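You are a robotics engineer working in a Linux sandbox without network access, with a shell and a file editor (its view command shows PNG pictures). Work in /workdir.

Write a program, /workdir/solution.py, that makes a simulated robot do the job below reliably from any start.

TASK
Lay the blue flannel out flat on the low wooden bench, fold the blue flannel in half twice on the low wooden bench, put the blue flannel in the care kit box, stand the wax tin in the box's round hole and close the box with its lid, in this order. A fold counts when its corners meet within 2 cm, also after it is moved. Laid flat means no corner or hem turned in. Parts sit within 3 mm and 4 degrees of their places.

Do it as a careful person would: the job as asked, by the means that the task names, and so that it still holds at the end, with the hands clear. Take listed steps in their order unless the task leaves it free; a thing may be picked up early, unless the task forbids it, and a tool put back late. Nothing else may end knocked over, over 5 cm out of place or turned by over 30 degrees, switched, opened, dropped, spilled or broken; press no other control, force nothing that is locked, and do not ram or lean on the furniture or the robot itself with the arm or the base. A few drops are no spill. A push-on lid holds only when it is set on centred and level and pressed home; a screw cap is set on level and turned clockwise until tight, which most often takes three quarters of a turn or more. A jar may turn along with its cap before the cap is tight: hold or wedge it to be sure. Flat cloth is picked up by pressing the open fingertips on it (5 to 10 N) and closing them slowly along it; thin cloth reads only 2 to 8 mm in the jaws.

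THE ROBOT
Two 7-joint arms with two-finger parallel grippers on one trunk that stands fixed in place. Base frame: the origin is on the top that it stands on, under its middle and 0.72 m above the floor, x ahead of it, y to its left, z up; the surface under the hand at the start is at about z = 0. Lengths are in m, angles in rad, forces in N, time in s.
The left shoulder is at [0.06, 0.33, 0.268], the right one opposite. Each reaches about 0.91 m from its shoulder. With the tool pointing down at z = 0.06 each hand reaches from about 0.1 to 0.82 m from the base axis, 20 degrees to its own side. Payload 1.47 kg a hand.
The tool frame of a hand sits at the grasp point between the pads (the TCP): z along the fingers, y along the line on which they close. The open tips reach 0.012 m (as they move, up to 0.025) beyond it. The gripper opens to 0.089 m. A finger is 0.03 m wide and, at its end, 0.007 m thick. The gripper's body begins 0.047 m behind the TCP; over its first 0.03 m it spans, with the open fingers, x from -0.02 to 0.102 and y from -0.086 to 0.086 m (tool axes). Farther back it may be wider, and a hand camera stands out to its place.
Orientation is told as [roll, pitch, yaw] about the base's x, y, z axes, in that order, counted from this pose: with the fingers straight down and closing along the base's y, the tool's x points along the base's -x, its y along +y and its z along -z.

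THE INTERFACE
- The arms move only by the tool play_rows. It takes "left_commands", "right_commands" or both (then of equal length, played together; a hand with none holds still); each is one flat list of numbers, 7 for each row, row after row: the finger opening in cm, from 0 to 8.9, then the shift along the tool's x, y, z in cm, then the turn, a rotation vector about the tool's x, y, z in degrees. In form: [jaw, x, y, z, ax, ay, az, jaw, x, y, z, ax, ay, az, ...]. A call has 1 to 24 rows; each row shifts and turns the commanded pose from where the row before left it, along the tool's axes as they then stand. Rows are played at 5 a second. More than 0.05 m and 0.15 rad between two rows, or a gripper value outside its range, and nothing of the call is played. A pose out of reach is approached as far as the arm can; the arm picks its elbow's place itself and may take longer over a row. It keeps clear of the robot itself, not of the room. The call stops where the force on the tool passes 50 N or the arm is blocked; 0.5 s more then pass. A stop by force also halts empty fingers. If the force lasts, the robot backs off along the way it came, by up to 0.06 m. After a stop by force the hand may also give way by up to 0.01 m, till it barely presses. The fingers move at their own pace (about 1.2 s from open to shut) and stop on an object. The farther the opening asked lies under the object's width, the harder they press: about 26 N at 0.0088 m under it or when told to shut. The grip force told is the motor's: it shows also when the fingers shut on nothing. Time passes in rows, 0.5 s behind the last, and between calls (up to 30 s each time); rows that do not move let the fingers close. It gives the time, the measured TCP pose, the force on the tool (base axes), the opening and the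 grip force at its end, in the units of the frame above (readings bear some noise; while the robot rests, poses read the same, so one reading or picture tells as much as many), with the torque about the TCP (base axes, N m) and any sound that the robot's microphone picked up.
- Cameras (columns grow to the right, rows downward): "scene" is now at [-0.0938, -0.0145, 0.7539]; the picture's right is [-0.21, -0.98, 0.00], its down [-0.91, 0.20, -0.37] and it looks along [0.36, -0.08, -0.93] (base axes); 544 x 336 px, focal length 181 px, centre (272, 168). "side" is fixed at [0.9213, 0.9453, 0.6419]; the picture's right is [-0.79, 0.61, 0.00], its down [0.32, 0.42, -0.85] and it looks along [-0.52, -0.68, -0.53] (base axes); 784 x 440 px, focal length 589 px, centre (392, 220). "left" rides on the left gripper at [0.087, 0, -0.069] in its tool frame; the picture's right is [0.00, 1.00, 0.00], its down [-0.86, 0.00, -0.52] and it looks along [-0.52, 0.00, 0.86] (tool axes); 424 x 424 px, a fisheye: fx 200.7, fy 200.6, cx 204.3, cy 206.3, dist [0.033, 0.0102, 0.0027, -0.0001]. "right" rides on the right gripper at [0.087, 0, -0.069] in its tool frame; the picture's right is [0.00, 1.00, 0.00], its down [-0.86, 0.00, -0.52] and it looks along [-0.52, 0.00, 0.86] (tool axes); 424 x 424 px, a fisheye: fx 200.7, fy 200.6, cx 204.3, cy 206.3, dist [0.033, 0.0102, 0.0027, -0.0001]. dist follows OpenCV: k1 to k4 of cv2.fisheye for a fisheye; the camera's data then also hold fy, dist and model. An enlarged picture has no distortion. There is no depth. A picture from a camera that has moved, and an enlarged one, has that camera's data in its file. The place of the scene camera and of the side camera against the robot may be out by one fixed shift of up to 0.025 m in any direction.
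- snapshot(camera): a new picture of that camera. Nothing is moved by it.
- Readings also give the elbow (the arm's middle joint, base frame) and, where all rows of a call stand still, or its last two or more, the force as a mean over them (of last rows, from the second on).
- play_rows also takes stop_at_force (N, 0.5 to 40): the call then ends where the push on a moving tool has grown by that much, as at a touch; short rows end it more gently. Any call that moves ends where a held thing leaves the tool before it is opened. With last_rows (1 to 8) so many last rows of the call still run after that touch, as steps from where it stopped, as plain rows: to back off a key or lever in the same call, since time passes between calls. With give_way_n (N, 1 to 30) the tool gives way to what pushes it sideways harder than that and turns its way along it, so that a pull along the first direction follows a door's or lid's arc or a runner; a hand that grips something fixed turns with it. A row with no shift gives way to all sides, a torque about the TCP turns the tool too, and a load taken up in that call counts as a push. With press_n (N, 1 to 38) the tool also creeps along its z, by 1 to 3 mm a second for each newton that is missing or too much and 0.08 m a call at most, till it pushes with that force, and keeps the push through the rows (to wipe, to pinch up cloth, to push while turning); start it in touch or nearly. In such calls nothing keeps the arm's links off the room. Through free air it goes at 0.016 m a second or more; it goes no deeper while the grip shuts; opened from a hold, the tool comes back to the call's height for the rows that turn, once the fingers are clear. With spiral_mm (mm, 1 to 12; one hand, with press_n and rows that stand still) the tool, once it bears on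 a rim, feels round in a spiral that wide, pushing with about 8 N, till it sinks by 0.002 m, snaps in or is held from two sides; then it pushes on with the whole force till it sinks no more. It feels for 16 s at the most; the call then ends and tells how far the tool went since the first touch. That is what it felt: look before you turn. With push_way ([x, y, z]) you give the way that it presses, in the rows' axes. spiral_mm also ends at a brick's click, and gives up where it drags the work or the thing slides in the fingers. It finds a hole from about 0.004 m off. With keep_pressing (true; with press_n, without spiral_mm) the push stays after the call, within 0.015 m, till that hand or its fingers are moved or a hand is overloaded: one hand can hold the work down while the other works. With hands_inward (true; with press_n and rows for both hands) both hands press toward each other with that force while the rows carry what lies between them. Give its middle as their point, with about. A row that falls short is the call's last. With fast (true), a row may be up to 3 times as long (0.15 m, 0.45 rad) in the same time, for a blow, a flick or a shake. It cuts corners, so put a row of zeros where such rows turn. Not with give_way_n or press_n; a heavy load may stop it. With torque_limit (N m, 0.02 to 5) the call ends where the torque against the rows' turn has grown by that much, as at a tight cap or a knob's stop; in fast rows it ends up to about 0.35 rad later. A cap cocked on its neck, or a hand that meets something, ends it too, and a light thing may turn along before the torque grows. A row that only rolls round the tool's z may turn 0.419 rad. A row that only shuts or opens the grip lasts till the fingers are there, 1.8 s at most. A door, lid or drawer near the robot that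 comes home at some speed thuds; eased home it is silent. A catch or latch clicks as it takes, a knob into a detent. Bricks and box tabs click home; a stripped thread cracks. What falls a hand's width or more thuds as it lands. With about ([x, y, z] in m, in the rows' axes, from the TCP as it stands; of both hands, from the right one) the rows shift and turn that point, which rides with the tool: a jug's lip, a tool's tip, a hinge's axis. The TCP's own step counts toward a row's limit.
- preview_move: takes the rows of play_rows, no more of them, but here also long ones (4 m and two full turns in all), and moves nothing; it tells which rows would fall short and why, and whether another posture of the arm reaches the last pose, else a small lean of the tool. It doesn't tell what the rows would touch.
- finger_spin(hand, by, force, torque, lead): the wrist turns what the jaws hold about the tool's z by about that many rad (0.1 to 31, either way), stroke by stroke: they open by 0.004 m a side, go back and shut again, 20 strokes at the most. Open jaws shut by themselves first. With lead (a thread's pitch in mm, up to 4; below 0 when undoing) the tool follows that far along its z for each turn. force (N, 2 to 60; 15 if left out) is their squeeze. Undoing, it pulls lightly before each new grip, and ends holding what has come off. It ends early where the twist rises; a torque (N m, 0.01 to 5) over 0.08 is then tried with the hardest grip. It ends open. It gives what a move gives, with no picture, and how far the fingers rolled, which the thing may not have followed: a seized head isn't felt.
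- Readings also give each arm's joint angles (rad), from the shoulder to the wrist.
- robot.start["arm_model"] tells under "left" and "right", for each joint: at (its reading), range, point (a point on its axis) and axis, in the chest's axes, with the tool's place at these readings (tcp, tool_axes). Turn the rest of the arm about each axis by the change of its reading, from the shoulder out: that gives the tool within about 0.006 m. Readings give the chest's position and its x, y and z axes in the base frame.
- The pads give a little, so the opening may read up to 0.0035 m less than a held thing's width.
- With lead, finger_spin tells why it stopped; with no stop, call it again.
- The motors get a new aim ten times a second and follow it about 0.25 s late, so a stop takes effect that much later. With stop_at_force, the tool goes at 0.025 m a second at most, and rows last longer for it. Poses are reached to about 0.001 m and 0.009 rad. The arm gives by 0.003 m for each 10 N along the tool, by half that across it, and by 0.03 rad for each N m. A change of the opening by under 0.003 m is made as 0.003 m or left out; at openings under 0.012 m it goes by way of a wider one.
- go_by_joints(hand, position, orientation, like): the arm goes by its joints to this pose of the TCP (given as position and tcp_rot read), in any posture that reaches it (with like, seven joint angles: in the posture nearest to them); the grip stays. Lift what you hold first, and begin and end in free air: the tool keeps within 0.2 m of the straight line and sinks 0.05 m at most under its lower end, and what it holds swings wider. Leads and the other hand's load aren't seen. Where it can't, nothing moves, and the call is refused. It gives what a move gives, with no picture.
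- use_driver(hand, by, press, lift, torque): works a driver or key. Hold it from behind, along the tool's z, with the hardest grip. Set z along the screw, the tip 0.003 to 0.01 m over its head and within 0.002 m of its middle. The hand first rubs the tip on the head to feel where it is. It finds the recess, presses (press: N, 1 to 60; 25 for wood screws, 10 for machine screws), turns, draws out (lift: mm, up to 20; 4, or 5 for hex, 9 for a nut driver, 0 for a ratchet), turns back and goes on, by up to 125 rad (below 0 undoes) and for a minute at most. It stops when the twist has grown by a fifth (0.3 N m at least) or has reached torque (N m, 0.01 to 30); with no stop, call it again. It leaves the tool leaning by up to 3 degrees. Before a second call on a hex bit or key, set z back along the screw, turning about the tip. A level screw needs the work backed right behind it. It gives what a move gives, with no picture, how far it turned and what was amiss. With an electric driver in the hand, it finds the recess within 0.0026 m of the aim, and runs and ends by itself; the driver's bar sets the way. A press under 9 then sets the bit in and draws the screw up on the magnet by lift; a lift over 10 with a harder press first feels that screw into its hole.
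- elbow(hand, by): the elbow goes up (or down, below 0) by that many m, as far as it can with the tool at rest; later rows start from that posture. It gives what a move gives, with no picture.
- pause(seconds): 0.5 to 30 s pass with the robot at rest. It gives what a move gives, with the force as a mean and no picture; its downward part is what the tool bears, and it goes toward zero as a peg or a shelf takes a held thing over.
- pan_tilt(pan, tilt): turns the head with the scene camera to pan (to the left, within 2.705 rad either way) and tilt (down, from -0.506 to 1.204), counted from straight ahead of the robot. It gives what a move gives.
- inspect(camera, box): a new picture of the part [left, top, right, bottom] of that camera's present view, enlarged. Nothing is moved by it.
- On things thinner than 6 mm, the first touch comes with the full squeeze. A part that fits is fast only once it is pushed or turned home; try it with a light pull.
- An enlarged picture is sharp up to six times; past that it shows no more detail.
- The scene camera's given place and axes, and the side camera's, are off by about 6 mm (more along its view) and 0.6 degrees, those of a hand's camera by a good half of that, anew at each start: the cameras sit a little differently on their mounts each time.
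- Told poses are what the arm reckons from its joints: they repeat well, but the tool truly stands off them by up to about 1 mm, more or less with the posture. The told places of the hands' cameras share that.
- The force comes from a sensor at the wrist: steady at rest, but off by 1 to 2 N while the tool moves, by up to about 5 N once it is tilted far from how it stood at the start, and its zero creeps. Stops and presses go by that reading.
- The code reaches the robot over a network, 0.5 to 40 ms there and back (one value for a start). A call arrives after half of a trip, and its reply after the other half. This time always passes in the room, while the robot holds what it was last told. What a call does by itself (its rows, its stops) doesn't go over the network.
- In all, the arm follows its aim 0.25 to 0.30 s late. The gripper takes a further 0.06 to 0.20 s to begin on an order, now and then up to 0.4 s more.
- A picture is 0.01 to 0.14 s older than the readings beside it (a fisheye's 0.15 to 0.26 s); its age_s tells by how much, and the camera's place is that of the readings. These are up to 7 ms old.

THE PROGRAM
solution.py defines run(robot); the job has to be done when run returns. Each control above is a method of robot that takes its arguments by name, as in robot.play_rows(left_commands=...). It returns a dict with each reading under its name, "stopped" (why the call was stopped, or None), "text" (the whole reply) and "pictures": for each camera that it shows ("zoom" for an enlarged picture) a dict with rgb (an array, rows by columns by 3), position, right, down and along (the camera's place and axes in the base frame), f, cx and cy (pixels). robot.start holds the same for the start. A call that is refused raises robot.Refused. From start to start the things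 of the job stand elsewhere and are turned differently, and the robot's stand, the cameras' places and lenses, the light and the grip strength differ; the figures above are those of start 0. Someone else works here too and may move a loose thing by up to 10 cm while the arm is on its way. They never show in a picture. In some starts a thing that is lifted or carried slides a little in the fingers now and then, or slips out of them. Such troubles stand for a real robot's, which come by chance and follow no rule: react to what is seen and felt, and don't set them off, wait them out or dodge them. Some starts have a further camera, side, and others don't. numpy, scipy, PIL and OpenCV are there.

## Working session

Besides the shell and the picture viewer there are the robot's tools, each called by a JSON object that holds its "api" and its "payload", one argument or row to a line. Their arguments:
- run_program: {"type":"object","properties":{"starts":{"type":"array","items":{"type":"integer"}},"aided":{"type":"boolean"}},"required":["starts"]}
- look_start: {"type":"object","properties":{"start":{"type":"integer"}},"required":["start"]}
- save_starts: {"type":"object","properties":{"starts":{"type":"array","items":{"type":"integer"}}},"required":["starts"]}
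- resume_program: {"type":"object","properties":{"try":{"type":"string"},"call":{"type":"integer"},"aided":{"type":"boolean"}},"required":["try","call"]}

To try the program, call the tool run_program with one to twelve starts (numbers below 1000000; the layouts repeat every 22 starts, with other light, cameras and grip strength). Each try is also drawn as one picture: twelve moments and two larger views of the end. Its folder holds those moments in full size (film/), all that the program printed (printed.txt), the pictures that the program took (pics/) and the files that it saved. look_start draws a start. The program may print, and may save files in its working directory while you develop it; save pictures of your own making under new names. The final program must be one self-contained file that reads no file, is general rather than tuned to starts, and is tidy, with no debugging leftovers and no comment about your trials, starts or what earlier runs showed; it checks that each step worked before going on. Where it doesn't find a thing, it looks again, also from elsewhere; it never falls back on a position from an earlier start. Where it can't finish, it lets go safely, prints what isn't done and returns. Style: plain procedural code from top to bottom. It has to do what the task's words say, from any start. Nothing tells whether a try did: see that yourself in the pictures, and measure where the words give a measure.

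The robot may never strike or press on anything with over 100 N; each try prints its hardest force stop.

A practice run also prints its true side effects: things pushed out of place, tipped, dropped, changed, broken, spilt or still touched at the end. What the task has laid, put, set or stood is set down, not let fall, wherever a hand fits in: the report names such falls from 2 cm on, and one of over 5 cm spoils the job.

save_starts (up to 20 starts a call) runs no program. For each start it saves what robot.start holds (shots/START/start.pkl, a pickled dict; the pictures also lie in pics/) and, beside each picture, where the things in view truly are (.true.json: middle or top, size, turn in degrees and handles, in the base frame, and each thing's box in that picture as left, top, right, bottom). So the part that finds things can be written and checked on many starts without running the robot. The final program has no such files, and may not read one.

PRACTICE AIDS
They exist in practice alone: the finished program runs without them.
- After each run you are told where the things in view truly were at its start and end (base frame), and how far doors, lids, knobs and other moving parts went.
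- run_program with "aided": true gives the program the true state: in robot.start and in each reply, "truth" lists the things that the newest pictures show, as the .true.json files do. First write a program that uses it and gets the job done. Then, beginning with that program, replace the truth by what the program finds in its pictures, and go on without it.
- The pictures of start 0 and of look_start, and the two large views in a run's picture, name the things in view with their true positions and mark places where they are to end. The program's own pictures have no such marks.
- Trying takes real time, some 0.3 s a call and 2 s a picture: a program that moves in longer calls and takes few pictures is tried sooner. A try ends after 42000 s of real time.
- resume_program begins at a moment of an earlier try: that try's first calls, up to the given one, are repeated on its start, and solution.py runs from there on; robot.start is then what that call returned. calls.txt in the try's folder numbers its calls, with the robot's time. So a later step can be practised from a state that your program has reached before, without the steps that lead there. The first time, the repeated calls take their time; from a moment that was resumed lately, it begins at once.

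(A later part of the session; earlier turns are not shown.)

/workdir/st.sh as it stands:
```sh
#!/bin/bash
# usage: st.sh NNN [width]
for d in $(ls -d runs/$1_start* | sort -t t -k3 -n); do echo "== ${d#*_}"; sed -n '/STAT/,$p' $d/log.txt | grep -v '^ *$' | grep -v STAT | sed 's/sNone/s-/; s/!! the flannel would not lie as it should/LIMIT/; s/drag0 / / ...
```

```bash
cd /workdir; ls runs | tr '\n' ' '; cat f2err.py; python3 f2err.py 033 037 038 2>&1 | tail -50
```

```text
003_start4 004_start1 004_start20 004_start6 004_start9 005_start2 006_start0 006_start1 006_start10 006_start11 006_start12 006_start13 006_start2 006_start3 006_start4 006_start5 006_start7 006_start8 007_start0 007_start1 007_start10 007_start11 007_start12 007_start13 007_start2 007_start3 007_start4 007_start5 007_start7 007_start8 008_start0 008_start14 008_start15 008_start16 008_start17 008_start18 008_start19 008_start20 008_start21 008_start6 008_start7 008_start9 009_start18 010_start18 011_start18 012_start18 013_start18 014_start18 015_start18 016_start18 017_start18 018_start18 019_start18 020_start18 021_start18 022_start18 023_start18 024_start18 025_start18 026_start18 027_start18 028_start0 028_start1 028_start10 028_start11 028_start2 028_start3 028_start4 028_start5 028_start6 028_start7 028_start8 028_start9 029_start0 029_start1 029_start10 029_start11 029_start2 029_start3 029_start4 029_start5 029_start6 029_start7 029_start8 029_start9 030_start0 031_start4 032_start0 032_start1 032_start10 032_start11 032_start2 032_start3 032_start4 032_start5 032_start6 032_start7 032_start8 032_start9 033_start0 033_start1 033_start10 033_start11 033_start2 033_start3 033_start4 033_start5 033_start6 033_start7 033_start8 033_start9 034_start4 035_start4 036_start4 037_start0 037_start1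 037_start10 037_start11 037_start2 037_start3 037_start4 037_start5 037_start6 037_start7 037_start8 037_start9 038_start12 038_start13 038_start14 038_start15 038_start16 038_start17 038_start18 038_start19 038_start20 038_start21 038_start4 038_start5 # signed corner places after second folds: f2err.py NNN...
exec(open('/workdir/dev.py').read())
import re,ast
for r in sys.argv[1:]:
 for d in sorted(glob.glob(f'runs/{r}_start*'),key=lambda d:int(d.split('start')[1])):
    prev=None; way=None; V=''
    for l in open(d+'/log.txt'):
        if "'bias2'" in l: V=re.search(r"'bias2': [\d.]+",l)[0]
        m=re.search(r'landing \[.*\] way (-?\d+)',l)
        if m: way=heading(np.radians(float(m[1])))
        if 'shape' in l: shape=l.split('shape')[1].strip()
        m=re.search(r'(seen \w+|fold landed|box landed|scoop lifted) true (\[\[.*\]\])',l)
        if not m: continue
        oc=np.array(ast.literal_eval(m[2]))
        if np.linalg.norm(oc[:,None]-oc[None],axis=-1).max()<.07 and way is not None:
            q=oc[:,:2]-oc[:,:2].mean(0)
            w=way if oc[:,0].mean()<.55 else heading(np.pi/4)
            print(d[5:],V[9:],l[1:7],m[1][:11].ljust(11),' '.join('%d:(%3.0f %3.0f z%2.0f)'%(k,-1000*q[k]@w,1000*q[k]@left_of(w),1000*oc[k,2]) for k in range(4)),'max %.0f'%(1000*np.linalg.norm(oc[:,None]-oc[None],axis=-1).max()), shape[-32:] if 'seen' in m[1] else '')
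037_start4 0.002  234.6 box landed  0:( 11  -6 z 9) 1:(  2   5 z12) 2:( -3   8 z11) 3:(-10  -7 z13) max 22 
037_start4 0.002  240.6 seen 2      0:( 11  -6 z 9) 1:(  1   4 z12) 2:( -3   7 z11) 3:( -9  -5 z13) max 21 606] rect 0.155 0.159 gap 0.0101
037_start5 0.005  246.8 fold landed 0:( -3  -3 z 6) 1:(  9   4 z 4) 2:( -1   9 z 4) 3:( -5  -9 z11) max 20 
037_start5 0.005  256.7 seen 2      0:( -3  -3 z 6) 1:(  9   4 z 5) 2:( -1   9 z 4) 3:( -5  -9 z11) max 19 583] rect 0.156 0.161 gap 0.0106
037_start5 0.005  273.3 scoop lifte 0:( -6  -3 z 6) 1:(  9   5 z 5) 2:(  4   7 z 3) 3:( -7  -9 z11) max 23 
037_start5 0.005  278.1 box landed  0:(-12  -1 z10) 1:( 11   4 z11) 2:( 11   4 z 7) 3:(-10  -8 z15) max 26 
037_start5 0.005  284.8 seen 2      0:(-11  -0 z11) 1:( 10   3 z11) 2:( 10   5 z 7) 3:( -9  -8 z15) max 25 624] rect 0.155 0.162 gap 0.0043
037_start7 0.005  244.9 fold landed 0:(  2  -7 z 4) 1:(  8   1 z 3) 2:(  3   6 z 1) 3:(-13   0 z 7) max 21 
037_start7 0.005  254.3 seen 2      0:(  3  -7 z 5) 1:(  7   1 z 3) 2:(  3   6 z 1) 3:(-12   0 z 7) max 20 601] rect 0.157 0.161 gap 0.0066
037_start7 0.005  268.1 scoop lifte 0:( -2  -5 z 4) 1:( 12   1 z 3) 2:(  9   6 z 1) 3:(-20  -2 z 7) max 33 
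037_start7 0.005  273.4 box landed  0:( -7  -4 z 9) 1:( 16  -0 z 8) 2:( 14   5 z 6) 3:(-23  -1 z13) max 39 
037_start7 0.005  281.1 seen None   0:( -8  -4 z 9) 1:( 16   0 z 8) 2:( 14   4 z 6) 3:(-22  -1 z12) max 38 657] rect 0.153 0.166 gap 0.0035
037_start10 0.002  343.1 fold landed 0:( 12  -6 z 1) 1:( -3   1 z 2) 2:( -9   7 z 2) 3:( -0  -2 z 7) max 26 
037_start10 0.002  352.2 seen 2      0:( 13  -6 z 1) 1:( -3   1 z 2) 2:( -9   7 z 2) 3:( -0  -2 z 7) max 26 632] rect 0.158 0.162 gap 0.0110
037_start10 0.002  369.3 scoop lifte 0:( 14  -6 z 1) 1:( -2   1 z 3) 2:( -8   8 z 3) 3:( -3  -3 z 7) max 26 
037_start10 0.002  374.6 box landed  0:( 10  -4 z10) 1:( -2   2 z 8) 2:( -2   5 z 6) 3:( -6  -3 z13) max 17 
037_start10 0.002  380.7 seen 2      0:( 10  -4 z10) 1:( -2   2 z 8) 2:( -2   5 z 6) 3:( -6  -3 z12) max 16 624] rect 0.151 0.160 gap 0.0075
037_start11 0.005  276.7 fold landed 0:(  2  -1 z 6) 1:( 10  -6 z 5) 2:(  6   2 z 3) 3:(-18   5 z 6) max 30 
037_start11 0.005  287.4 seen 2      0:(  2  -1 z 6) 1:(  9  -7 z 5) 2:(  6   3 z 3) 3:(-17   6 z 6) max 29 614] rect 0.156 0.160 gap 0.0052
037_start11 0.005  301.1 scoop lifte 0:( -3   1 z 5) 1:( 15  -7 z 6) 2:( 11   1 z 3) 3:(-23   5 z 7) max 40 
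037_start11 0.005  306.3 box landed  0:( -8   2 z10) 1:( 17  -8 z14) 2:( 16   1 z10) 3:(-25   5 z12) max 44 
037_start11 0.005  312.6 seen 2      0:( -8   2 z10) 1:( 18  -8 z13) 2:( 16   1 z10) 3:(-26   4 z12) max 45 614] rect 0.155 0.162 gap 0.0026
038_start4 0.0  282.4 fold landed 0:( -2   7 z 2) 1:( 14 -15 z 2) 2:(-11   4 z 1) 3:( -1   4 z 5) max 31 
038_start4 0.0  292.8 seen 2      0:( -1   7 z 1) 1:( 13 -16 z 2) 2:(-11   4 z 1) 3:( -2   5 z 5) max 31 518] rect 0.157 0.164 gap 0.0119
038_start4 0.0  316.9 scoop lifte 0:( -5   7 z 2) 1:( 17 -15 z 2) 2:( -8   3 z 1) 3:( -4   5 z 5) max 31 
038_start4 0.0  322.1 box landed  0:( -8   4 z 8) 1:( 17  -9 z 8) 2:( -4   6 z 6) 3:( -6  -1 z12) max 28 
038_start4 0.0  328.5 seen 2      0:( -7   5 z 8) 1:( 17 -10 z 8) 2:( -4   5 z 6) 3:( -5  -0 z12) max 28 632] rect 0.152 0.164 gap 0.0085
038_start12 0.0  250.4 fold landed 0:( 13 -10 z 1) 1:( -3  -2 z 2) 2:(-10   7 z 1) 3:( -0   4 z 2) max 28 
038_start12 0.0  260.5 seen None   0:( 13 -10 z 1) 1:( -2  -1 z 3) 2:(-10   7 z 1) 3:( -1   3 z 4) max 28 587] rect 0.160 0.165 gap 0.0158
038_start13 0.0  255.7 fold landed 0:(  4  -1 z 3) 1:(  2  -1 z 1) 2:( -9   6 z 1) 3:(  2  -3 z 7) max 15 
038_start13 0.0  267.4 seen 2      0:(  4  -0 z 3) 1:(  2  -2 z 1) 2:( -8   5 z 1) 3:(  2  -4 z 7) max 15 554] rect 0.155 0.156 gap 0.0076
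038_start13 0.0  289.9 scoop lifte 0:(  5  -2 z 3) 1:(  3  -2 z 2) 2:( -7   5 z 1) 3:( -1  -2 z 7) max 14 
038_start13 0.0  295.0 box landed  0:(  9  -3 z 7) 1:(  6   0 z 7) 2:( -8   5 z 6) 3:( -7  -3 z13) max 18 
038_start13 0.0  301.6 seen 2      0:(  8  -3 z 7) 1:(  6  -1 z 7) 2:( -8   6 z 6) 3:( -6  -3 z13) max 18 603] rect 0.151 0.161 gap 0.0071
038_start14 0.0  288.8 fold landed 0:( -2   2 z 3) 1:( 14  -8 z 2) 2:( -8   9 z 2) 3:( -3  -3 z 7) max 28 
038_start14 0.0  299.1 seen None   0:( -2   2 z 3) 1:( 13  -8 z 2) 2:( -8   9 z 2) 3:( -3  -3 z 8) max 28 672] rect 0.162 0.167 gap 0.0130
038_start18 0.0  239.6 fold landed 0:( 19 -23 z 1) 1:(-10  16 z11) 2:(-13  22 z 6) 3:(  4 -15 z 8) max 55 
038_start18 0.0  249.2 seen None   0:( 19 -23 z 1) 1:(-10  16 z11) 2:(-13  22 z 6) 3:(  4 -15 z 8) max 56 894] rect 0.163 0.189 gap 0.0036
038_start18 0.0  296.3 seen None   0:( 19 -22 z 1) 1:( -9  16 z11) 2:(-13  21 z 6) 3:(  3 -15 z 5) max 54 847] rect 0.161 0.186 gap 0.0016
038_start18 0.0  360.4 seen None   0:( 11 -33 z 3) 1:(  0  26 z10) 2:( -2  32 z 5) 3:(-10 -26 z 6) max 66 031] rect 0.168 0.203 gap 0.0014
038_start19 0.0  264.0 fold landed 0:(  6   2 z 3) 1:(  5  -3 z 1) 2:( -6   5 z 2) 3:( -4  -5 z19) max 20 
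038_start19 0.0  273.8 seen 2      0:(  6   2 z 3) 1:(  5  -2 z 1) 2:( -7   5 z 2) 3:( -4  -4 z19) max 20 559] rect 0.156 0.157 gap 0.0055
038_start19 0.0  297.1 scoop lifte 0:(  6   1 z 3) 1:(  4  -2 z 2) 2:( -6   6 z 2) 3:( -4  -4 z19) max 20 
038_start19 0.0  302.1 box landed  0:(  3   1 z10) 1:(  2  -0 z 8) 2:(  1   5 z 7) 3:( -6  -7 z24) max 22 
038_start19 0.0  308.4 seen 2      0:(  3   1 z 9) 1:(  2  -1 z 8) 2:(  0   6 z 7) 3:( -6  -6 z24) max 22 505] rect 0.152 0.154 gap 0.0050
038_start20 0.0  446.4 fold landed 0:(  5  -3 z 8) 1:( -3  -4 z 9) 2:( -5  -2 z 3) 3:(  4   9 z 7) max 16 
038_start20 0.0  461.4 seen 2      0:(  5  -3 z 8) 1:( -3  -4 z 9) 2:( -5  -2 z 3) 3:(  4   9 z 7) max 16 568] rect 0.155 0.158 gap 0.0019
038_start20 0.0  479.1 scoop lifte 0:(  7  -3 z10) 1:(-12  -5 z 6) 2:( -2  -3 z 4) 3:(  7  11 z 9) max 25 
038_start20 0.0  485.4 box landed  0:(  6  -1 z20) 1:(-14  -1 z13) 2:(  1  -4 z 9) 3:(  8   6 z14) max 23 
038_start21 0.0  487.3 fold landed 0:(  1   3 z 2) 1:(  2  -3 z 1) 2:( -7   0 z 1) 3:(  4  -0 z 2) max 11 
```

```bash
cd /workdir && ./st.sh 037 200 | grep -E "==|hem [lr] |g[0-9][0-9] | s2 |s- a0.2[5-9] \[[0-9]+\]"; ./st.sh 033 200 | grep -E "==|hem [lr] |g[0-9][0-9] | s2 |s- a0.2[5-9] \[[0-9]+\]"; cat src/l5.py; cat mkresume.py src/state.py
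```

```text
== start0
 178s s1 a0.52 [6 8] o0.51 z12: hem l way5 turn-22 tip0.55 
   g60 l11.2/r2.9 sym126,-130,-133,117 
   g70 l10.9/r9.9 sym118,-119,-123,109 
   g80 l10.9/r11.5 sym113,-115,-119,104 !! the fingers got a poor bite 
== start1
 32s s- a0.30 [102 116] o0.29 z60: (l2* r3)drag21 l2.6 r2.6 span270 
 191s s1 a0.52 [3 4] o0.52 z7: hem l way0 turn-38 tip0.55 
   g70 l10.2/r12.2 sym113,-122,-124,111 
   g80 l10.9/r12.2 sym111,-120,-120,106 
   g60 l11.2/r4.5 sym122,-127,-128,117 !! the fingers got a poor bite 
== start2
 74s s- a0.29 [ 72 103] o0.29 z55: (l2* r3)drag38 l2.8 r7.7 slip (lx* r1) r2.4 span238 
 296s s- a0.67 [154 170 243 263] o0.65 z40: (l2* rx)drag80 l2.8 (lx* r3) refused r2.8 slip !! the left hand fell short LIMIT
== start3
 324s s1 a0.51 [25 34] o0.49 z19: hem l way-4 turn-45 tip0.55 
   g60 l10.8/r10.0 sym126,-102,-133,105 
   g70 l4.0/r4.8 sym118,-96,-125,95 l4.0/r4.3 
 376s s- a0.29 [40] o0.28 z23: (l2* rx)drag198 l1.9 (lx* rx) r3.2 span275 LIMIT
== start4
 168s s1 a0.52 [3 4] o0.51 z10: hem l way12 turn-22 tip0.55 
   g70 l4.9/r6.7 sym124,-115,-117,116 l4.3/r6.7 
 214s s2 a0.27 [28] o0.27 z28: l10.7 l10.4 l8.7 
 241s s2 a0.26 [21] o0.26 z34: @243
== start5
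 221s s1 a0.51 [4 7] o0.51 z9: hem l way15 turn-22 tip0.55 
   g80 l4.8/r4.8 sym106,-117,-113,105 l4.8/r4.5 
 257s s2 a0.27 [19] o0.27 z25: l3.5 l3.5 l3.5 
 285s s2 a0.27 [25] o0.27 z34: @287
== start6
== start7
 220s s1 a0.53 [3 7] o0.52 z10: hem l way13 turn-22 tip0.55 
   g70 l4.0/r4.3 sym117,-127,-132,106 l4.0/r4.0 
 254s s2 a0.28 [20] o0.27 z21: l4.0 l3.6 l3.6 
 281s s- a0.28 [38] o0.28 z25: shake l2.0 
== start8
 204s s1 a0.51 [ 7 24] o0.51 z15: hem l way15 turn-22 tip0.55 
   g80 l10.8/r6.8 sym113,-116,-119,95 
   g60 l10.4/r6.0 sym125,-125,-127,107 
   g70 l12.4/r12.4 sym122,-118,-121,102 !! the fingers got a poor bite 
== start9
 324s s- a0.85 [224 235 281 291] o0.84 z42: (l2* rx)drag69 l2.9 (lx* r1) r2.9 span264 LIMIT
== start10
 29s s- a0.32 [ 96 108] o0.32 z53: (lx r0*)drag13 r6.8 l6.4 span238 
 309s s1 a0.51 [4 6] o0.51 z14: hem l way7 turn-22 tip0.55 
   g70 l4.8/r4.4 sym123,-116,-119,115 l4.8/r4.0 
 352s s2 a0.28 [26] o0.27 z16: l4.0 l4.0 l4.0 
 381s s2 a0.26 [16] o0.26 z29: @382
== start11
 210s s1 a0.51 [ 5 11] o0.51 z15: hem l way12 turn-15 tip0.55 
   g80 l7.5/r10.5 sym106,-120,-122,99 
   g60 l11.5/r4.0 sym123,-133,-135,113 
   g70 l4.0/r11.5 sym116,-126,-130,103 l4.0/r11.5 
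 287s s2 a0.27 [29] o0.28 z25: l6.5 l3.5 l3.5 
 313s s2 a0.28 [45] o0.28 z28: @315
== start0
 205s s1 a0.52 [ 8 46] o0.51 z23: hem l way4 turn-22 tip0.55 
== start1
 32s s- a0.30 [102 116] o0.29 z60: (l2* r3)drag22 l2.9 r2.6 span264 
 224s s1 a0.52 [ 9 12] o0.52 z10: hem l 
 357s s- a0.49 [ 7 18] o0.48 z20: hem l LIMIT
== start2
 189s s1 a0.52 [ 5 11] o0.51 z14: hem l way-1 turn-38 tip0.55 
 250s s- a0.34 [110] o0.32 z30: (lx* r0)drag57 l3.5 (lx* rx) r2.8 span238 LIMIT
== start3
 30s s- a0.30 [ 97 108] o0.29 z58: (l2* r3)drag18 l1.9 r3.6 span220 
 247s s1 a0.52 [10 12] o0.49 z15: hem l 
== start4
 172s s1 a0.52 [6 8] o0.52 z11: hem l way8 turn-30 tip0.55 
== start5
 171s s1 a0.51 [ 6 13] o0.51 z8: hem l 
 292s s- a0.47 [ 5 10] o0.48 z14: hem l 
== start6
 218s s1 a0.51 [8 9] o0.51 z12: hem l way-8 turn-45 tip0.55 
 258s s2 a0.27 [13] o0.27 z23: l5.3 l4.5 l4.5 
 288s s2 a0.25 [15] o0.26 z27: @290
== start7
 184s s1 a0.53 [7 9] o0.52 z11: hem l 
 314s s- a0.47 [ 6 15] o0.46 z17: hem l 
== start8
 120s s- a0.33 [ 96 109] o0.33 z48: (l3* r0)drag99 l11.6 
 216s s- a0.35 [100 107] o0.34 z38: (lx* r1)drag69 l10.4 
 248s s- a0.34 [101 119] o0.34 z38: (lx* r1)drag43 l4.0 r0.0 (lx* rx) r4.4 span270 LIMIT
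== start9
 173s s1 a0.51 [ 7 10] o0.51 z10: hem l 
 275s s- a0.48 [3 9] o0.48 z19: hem l 
 361s s- a0.45 [ 4 10] o0.45 z27: hem l LIMIT
== start10
 30s s- a0.33 [ 96 108] o0.32 z53: (lx r0*)drag13 r6.4 l4.8 span250 
== start11

def fold_necked(view):
    crease, hem = (edge_toward(view, sign * AT["creases"][0], V["u"] * left_of(AT["creases"][0]))[0] for sign in (1, -1))
    middle, across = (crease + hem) / 2, unit(hem - crease)
    hem_hand = "left" if second_room(middle, across) > second_room(middle, -across) else "right"
    ends = {hem_hand: hem, other(hem_hand): crease}
    grips = side_by_side(ends, unit(ends["left"] - ends["right"]))
    lean = V["lean"]
    grips[other(hem_hand)][6] = V["crease"]
    flat = changed(grips[hem_hand], xy=hem + (0.015 - V["over"]) * across, z=0.008, jaw=V["open"], toward=V["lean0"] * across)
    grips[hem_hand] = changed(flat, xy=hem + (0.015 * np.cos(lean) - V["depth"]) * across, z=0.0025 + 0.015 * np.sin(lean), toward=lean * across)
    thick, tip, hang = 0.0034, V["tip"], (SIDE - V["open"]) / 2
    landing = ((hang + 0.08, hang + 0.029, 0), (hang - 0.01, hang - 0.015, 0.3 * tip), (0.025, 0.019 + thick, tip), (0, 0.008 + thick, tip))
    middle, way, turn = landing_place(grips, landing, before_box)
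    pivot, crease, paths = (grips["left"][:2] + grips["right"][:2]) / 2, middle + (CREASE - (V["open"] - 0.045) / 2) * way, {}
    for hand, grip in grips.items():
        higher = (0.015 * np.sin(lean) - 0.0037) * (hand == hem_hand)
        down = [tipped(changed(carried(grip, pivot, crease - behind * way, turn), z=z + higher, jaw=0), way, t) for behind, z, t in landing]
        top = changed(grip, z=down[0][2], jaw=0)
        paths[hand] = np.array([flat if hand == hem_hand else grip, grip, top, carried(top, pivot, (pivot + crease - landing[0][0] * way) / 2, turn / 2)] + down)
    paths = best_turns(paths)
    if paths is None:
        raise Trouble("the hands have no room to fold")
    log("fold paths", paths, way_gap(paths["left"], paths["right"]))
    STAT.append("way%.0f turn%.0f" % (np.degrees(angle_of(way)), np.degrees(turn)))
    travel({hand: changed(path[0], z=0.1) for hand, path in paths.items()})
    grips = {hand: path[0] for hand, path in paths.items()}
    come_down({hand: with_opening(grip, grip[6]) for hand, grip in grips.items()})
    level = levelled(grips)
    rows = round(V["open"] / 0.01)
    squeeze({hand: [with_opening(grip, jaw) for jaw in (*np.linspace(grip[6], 0.013, rows), 0)] for hand, grip in level.items()}, 7)
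    note_gather(grips, hem_hand)
    if width(hem_hand) > 0.0075:
        spy("fold ridge", np.r_[hem, 0.02], 0.1)
        neck = changed(paths[hem_hand][1], jaw=V["gap"])
        must(move({hem_hand: [changed(measured(hem_hand), z=0.005), changed(measured(hem_hand), z=0.006, jaw=V["gap"]), neck]}, turn=0.1))
        must(move({hem_hand: changed(neck, jaw=0)}, rest=2))
        for _ in range(2):
            if ROBOT[hem_hand + "_grasp_force"] < 15:
                call("pause", seconds=0.6)
        note_bite(HANDS)
        note_gather(grips, hem_hand)
    else:
        paths[hem_hand] = np.array([changed(tipped(p, -spun(across, t), lean), z=p[2] - (0.015 * np.sin(lean) - 0.001)) for p, t in zip(paths[hem_hand], (0, 0, 0, turn / 2, turn, turn, turn, turn))])
        log(paths[hem_hand])
    spy("fold pinched", np.r_[hem, 0.02], 0.1)
    AT["flannel"], AT["creases"] = middle, [spun(AT["creases"][0], turn), way]
    must(move({hand: path[2:5] for hand, path in paths.items()}, step=0.025, rest=2))
    note_bite(paths)
    TAG[0] = "gathered"; picture(hem_hand, (110, 150, 310, 350))
    spy("fold top", np.mean([path[4][:3] for path in paths.values()], 0) - [0, 0, 0.06], 0.18)
    must(move({hand: path[5:] for hand, path in paths.items()}, step=0.02))
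    spy("fold landed", np.r_[middle, 0.01], 0.15)
    leave_crease(HANDS, way, V["open"] / 2 + 0.013, 0.006, 0.036)
    spy("fold left", np.r_[middle, 0.01], 0.15)


def run(robot):
    restore(robot)
    V.update({"open": 0.07, "crease": 0.065, "gap": 0.018, "over": 0.012, "depth": 0.008, "lean": 0.35, "lean0": 0.0, "tip": 0.55, "u": 0, "box": 0, "inside": 0.032})
    V.update(XVAR)
    try:
        view = see_flannel(0.33)
        fold_necked(view)
        if type(robot).__name__ == "Mock": robot.cloth = rectangle(AT["flannel"], angle_of(AT["creases"][0]), (0.148, 0.148))
        view = see_flannel(0.26); cloth_stat(folds_shown(view), view)
        if V["box"]:
            into_box(view)
            view = see_flannel(0.26); cloth_stat(folds_shown(view), view)
    except Trouble as e:
        note_trouble(e); free_hands()
    log("STAT", *STAT)
    print(*STAT, "real", round(time.time() - T0))
"""mkresume.py NNN_S clock : writes src/state.py with what the program knew at the last picture before that clock"""
exec(open('/workdir/dev.py').read())
import re
d='runs/'+sys.argv[1].replace('_','_start'); t=float(sys.argv[2])
ev=[e for e in events(d) if e['clock']<=t]; e=ev[-1]
def tr(name):
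    for x in ev[::-1]:
        r=etruth(x,name)
        if r: return r
box,lid,tin,cl=(tr(n) for n in('care kit box','maple box lid','red wax tin','blue flannel'))
calls=[l.split() for l in open(d+'/calls.txt') if re.match(r'\d+ ',l)]
n=[c for c in calls if float(c[1])<=e['clock']+0.051][-1]
print('call',n,e['tag'],e['clock'])
side=glob.glob(d+'/pics/000_side.json')
s='def restore(robot):\n    ROBOT.update(robot.start, robot=robot)\n    ROBOT["bench pictures"] = []\n    JAW.update({h: (0 if ROBOT[h + "_grasp_force"] > 5 else width(h)) for h in HANDS})\n'
s+='    MOUNT.update({k: np.array(v) for k, v in %r.items()})\n'%{k:v.round(5).tolist() for k,v in e['mount'].items()}
s+='    AT.update(box=np.array(%r + [np.radians(%r), RIM, 0, 0]), lid=np.array(%r + [np.radians(%r), LID_TOP, 0, 0]), tin=np.array(%r + [0, TIN_TOP, 0, 0]), flannel=np.array(%r))\n'%(box['centre'][:2],box['yaw'],lid['centre'][:2],lid['yaw'],tin['centre'][:2],cl['centre'][:2])
learn_bench([evpic(x) for x in ev[:3]])
s+='    BENCH[:] = %r\n'%BENCH.round(4).tolist()
ways=re.findall(r'way(-?\d+)',open(d+'/log.txt').read().split('STAT')[-1])
s+='    AT["creases"] = [heading(np.radians(%s))]\n'%(ways[0] if ways else 0)
if side:
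    p=json.load(open(side[0])); s+='    if type(robot).__name__ != "Mock": SIDECAM["side"] = {k: np.array(v) for k, v in %r.items()}\n'%{k:p[k] for k in('position','right','down','along','f','cx','cy')}
s+='    if type(robot).__name__ == "Mock": robot.cloth = rectangle(AT["flannel"], angle_of(AT["creases"][0]), (0.148, 0.296)); robot.box[:2] = AT["box"][:2]; robot.lid[:3] = AT["lid"][:3]\n'
open('src/state.py','w').write(s); print(s)
def restore(robot):
    ROBOT.update(robot.start, robot=robot)
    ROBOT["bench pictures"] = []
    JAW.update({h: (0 if ROBOT[h + "_grasp_force"] > 5 else width(h)) for h in HANDS})
    MOUNT.update({k: np.array(v) for k, v in {'left': [0.00283, -0.00138, -0.00228, 0.00392, -0.00035, 0.00125], 'right': [0.0, 0.0, 0.0, 0.0, 0.0, 0.0]}.items()})
    AT.update(box=np.array([0.686, 0.254] + [np.radians(45.0), RIM, 0, 0]), lid=np.array([0.215, -0.185] + [np.radians(138.0), LID_TOP, 0, 0]), tin=np.array([0.112, -0.02] + [0, TIN_TOP, 0, 0]), flannel=np.array([0.402, 0.098]))
    BENCH[:] = [5.0161, 4.7735, 4.4613]
    AT["creases"] = [heading(np.radians(-52))]
    if type(robot).__name__ != "Mock": SIDECAM["side"] = {k: np.array(v) for k, v in {'position': [1.3127, -0.3746, 0.3526], 'right': [0.4056, 0.914, 0.0], 'down': [0.1938, -0.086, -0.9773], 'along': [-0.8933, 0.3964, -0.2121], 'f': 556.2, 'cx': 392.0, 'cy': 220.0}.items()}
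    if type(robot).__name__ == "Mock": robot.cloth = rectangle(AT["flannel"], angle_of(AT["creases"][0]), (0.148, 0.296)); robot.box[:2] = AT["box"][:2]; robot.lid[:3] = AT["lid"][:3]
```

```bash
cd /workdir && ./st.sh 037 200 | grep -A3 -E "== start(2|3|6|9|10)$"; cat gripv.py; cat bz.py
```

```text
== start2
 32s s- a0.28 [ 89 100] o0.28 z64: (l2 r3*) r1.8 
 74s s- a0.29 [ 72 103] o0.29 z55: (l2* r3)drag38 l2.8 r7.7 slip (lx* r1) r2.4 span238 
 182s s- a0.75 [191 227 255 267] o0.74 z37: (l2* r1) l2.8 r3.5 span238 
--
== start3
 29s s- a0.30 [ 97 108] o0.29 z58: (l2* r3) l1.9 r3.2 span220 
 97s s- a0.84 D37/35 [252 254 264 293] o0.82 z30: hem265 lx:49/rx:49 
 119s s- a0.95 D25/11 [265 279 287 294] o0.92 z30: hem294 lx:31/rx:31 
--
== start6
 28s s- a0.35 [ 89 111] o0.35 z52: (l2* rx)drag189 l2.7 (lx* r3) r2.5 span258 
 103s s- a0.96 D21/21 [278 288 289 293] o0.97 z22: hem278 lx:41/rx:41 
 121s s0 a0.98 D26/22 [284 288 294 294] o0.97 z12: hem302 lx:27/r3:12 
--
== start9
 29s s- a0.30 [ 95 109] o0.30 z62: (l2* r3) l0.0 
 65s s- a0.30 [100 109] o0.29 z55: (l2* r3) l2.3 r3.5 slip (l2* r1) r3.5 span238 
 176s s- a0.56 [ 67 169 231 254] o0.55 z28: (l2* rx) l2.0 r6.7 span270 
--
== start10
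 29s s- a0.32 [ 96 108] o0.32 z53: (lx r0*)drag13 r6.8 l6.4 span238 
 94s s- a0.42 [ 57 123 233 258] o0.42 z37: (l2* r3) l2.7 r2.7 span275 
 161s s- a0.96 D11/4 [274 275 290 293] o0.94 z15: hem273 lx:44/rx:44 
"""gripv.py cols spec... : the last close view before each bite, with the fingers drawn"""
exec(open('/workdir/dev.py').read())
import re
ims=[]
for spec in sys.argv[2:]:
    d,t0,t1=spec.split(':'); d='runs/'+d.replace('_','_start'); ev=events(d); groups={}
    for l in open(d+'/log.txt'):
        m=re.match(r'\[ *([\d.]+) +\d+\] bite (\w+) \[([^\]]*)\].* w ([\d.]+)',l)
        if m and float(t0)<=float(m[1])<=float(t1):
            E=[k for k,e in enumerate(ev) if e['tag']=='close' and e['clock']<float(m[1])]
            groups.setdefault(E[-2],[]).append((m[2],np.array(m[3].split(),float),float(m[4])))
    for k,G in groups.items():
        e=ev[k]; t=etruth(e,'blue flannel'); oc=np.array(t['own_corners']); c=np.mean([g[1][:2] for g in G],0)*.6+.4*np.array(t['centre'][:2]); half=.14
        im=top_view(evpic(e),c,half,.003,.0006)[0]; im=disp(255*(im/np.percentile(im,99.5)).clip(0,1))
        for j,p in enumerate(oc): q=dpx(c,half,p,.0006); cv2.circle(im,q,3,(0,0,255),-1); cv2.putText(im,'%d:%d'%(j,p[2]*1000),(q[0]+4,q[1]),0,.5,(0,255,255),1)
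        for h,p,w in G:
            for s in(1,-1):
                R=rectangle(p[:2]+s*.0235*left_of(heading(p[3])),p[3],(.03,.007)); cv2.polylines(im,[np.array([dpx(c,half,r,.0006) for r in R])],True,(0,255,0),1)
        ims.append(label(im,'%s %.0f '%(d[5:8]+d[14:],e['clock'])+' '.join('%s%.1f'%(g[0][0],g[2]*1000) for g in G)))
montage(ims,int(sys.argv[1]),'/tmp/a.png',1)
exec(open('/workdir/dev.py').read())
import re
for r in sys.argv[1:]:
 for d in sorted(glob.glob(f'runs/{r}_start*'),key=lambda d:int(d.split('start')[1])):
    o=[]
    for l in open(d+'/log.txt'):
        m=re.match(r'\[ *([\d.]+) +\d+\] bite (\w+) \[([^\]]*)\].* w ([\d.]+) ([\d.]+)',l)
        if m:
            p=np.array(m[3].split(),float)
            if p[2]<.02: o.append('%s%.1f(w%.1f f%.0f)'%(m[2][0],p[2]*1000,float(m[4])*1000,float(m[5])))
    print(d[5:8],d[14:],*o)
```

```bash
cd /workdir && python3 gripv.py 4 037_2:0:70 037_3:0:90 037_9:0:60 037_9:65:110 037_10:0:90 038_15:0:100 038_16:0:100 038_17:0:80 038_18:0:80 038_21:0:80 038_13:0:80
```

```text
(no output)
```

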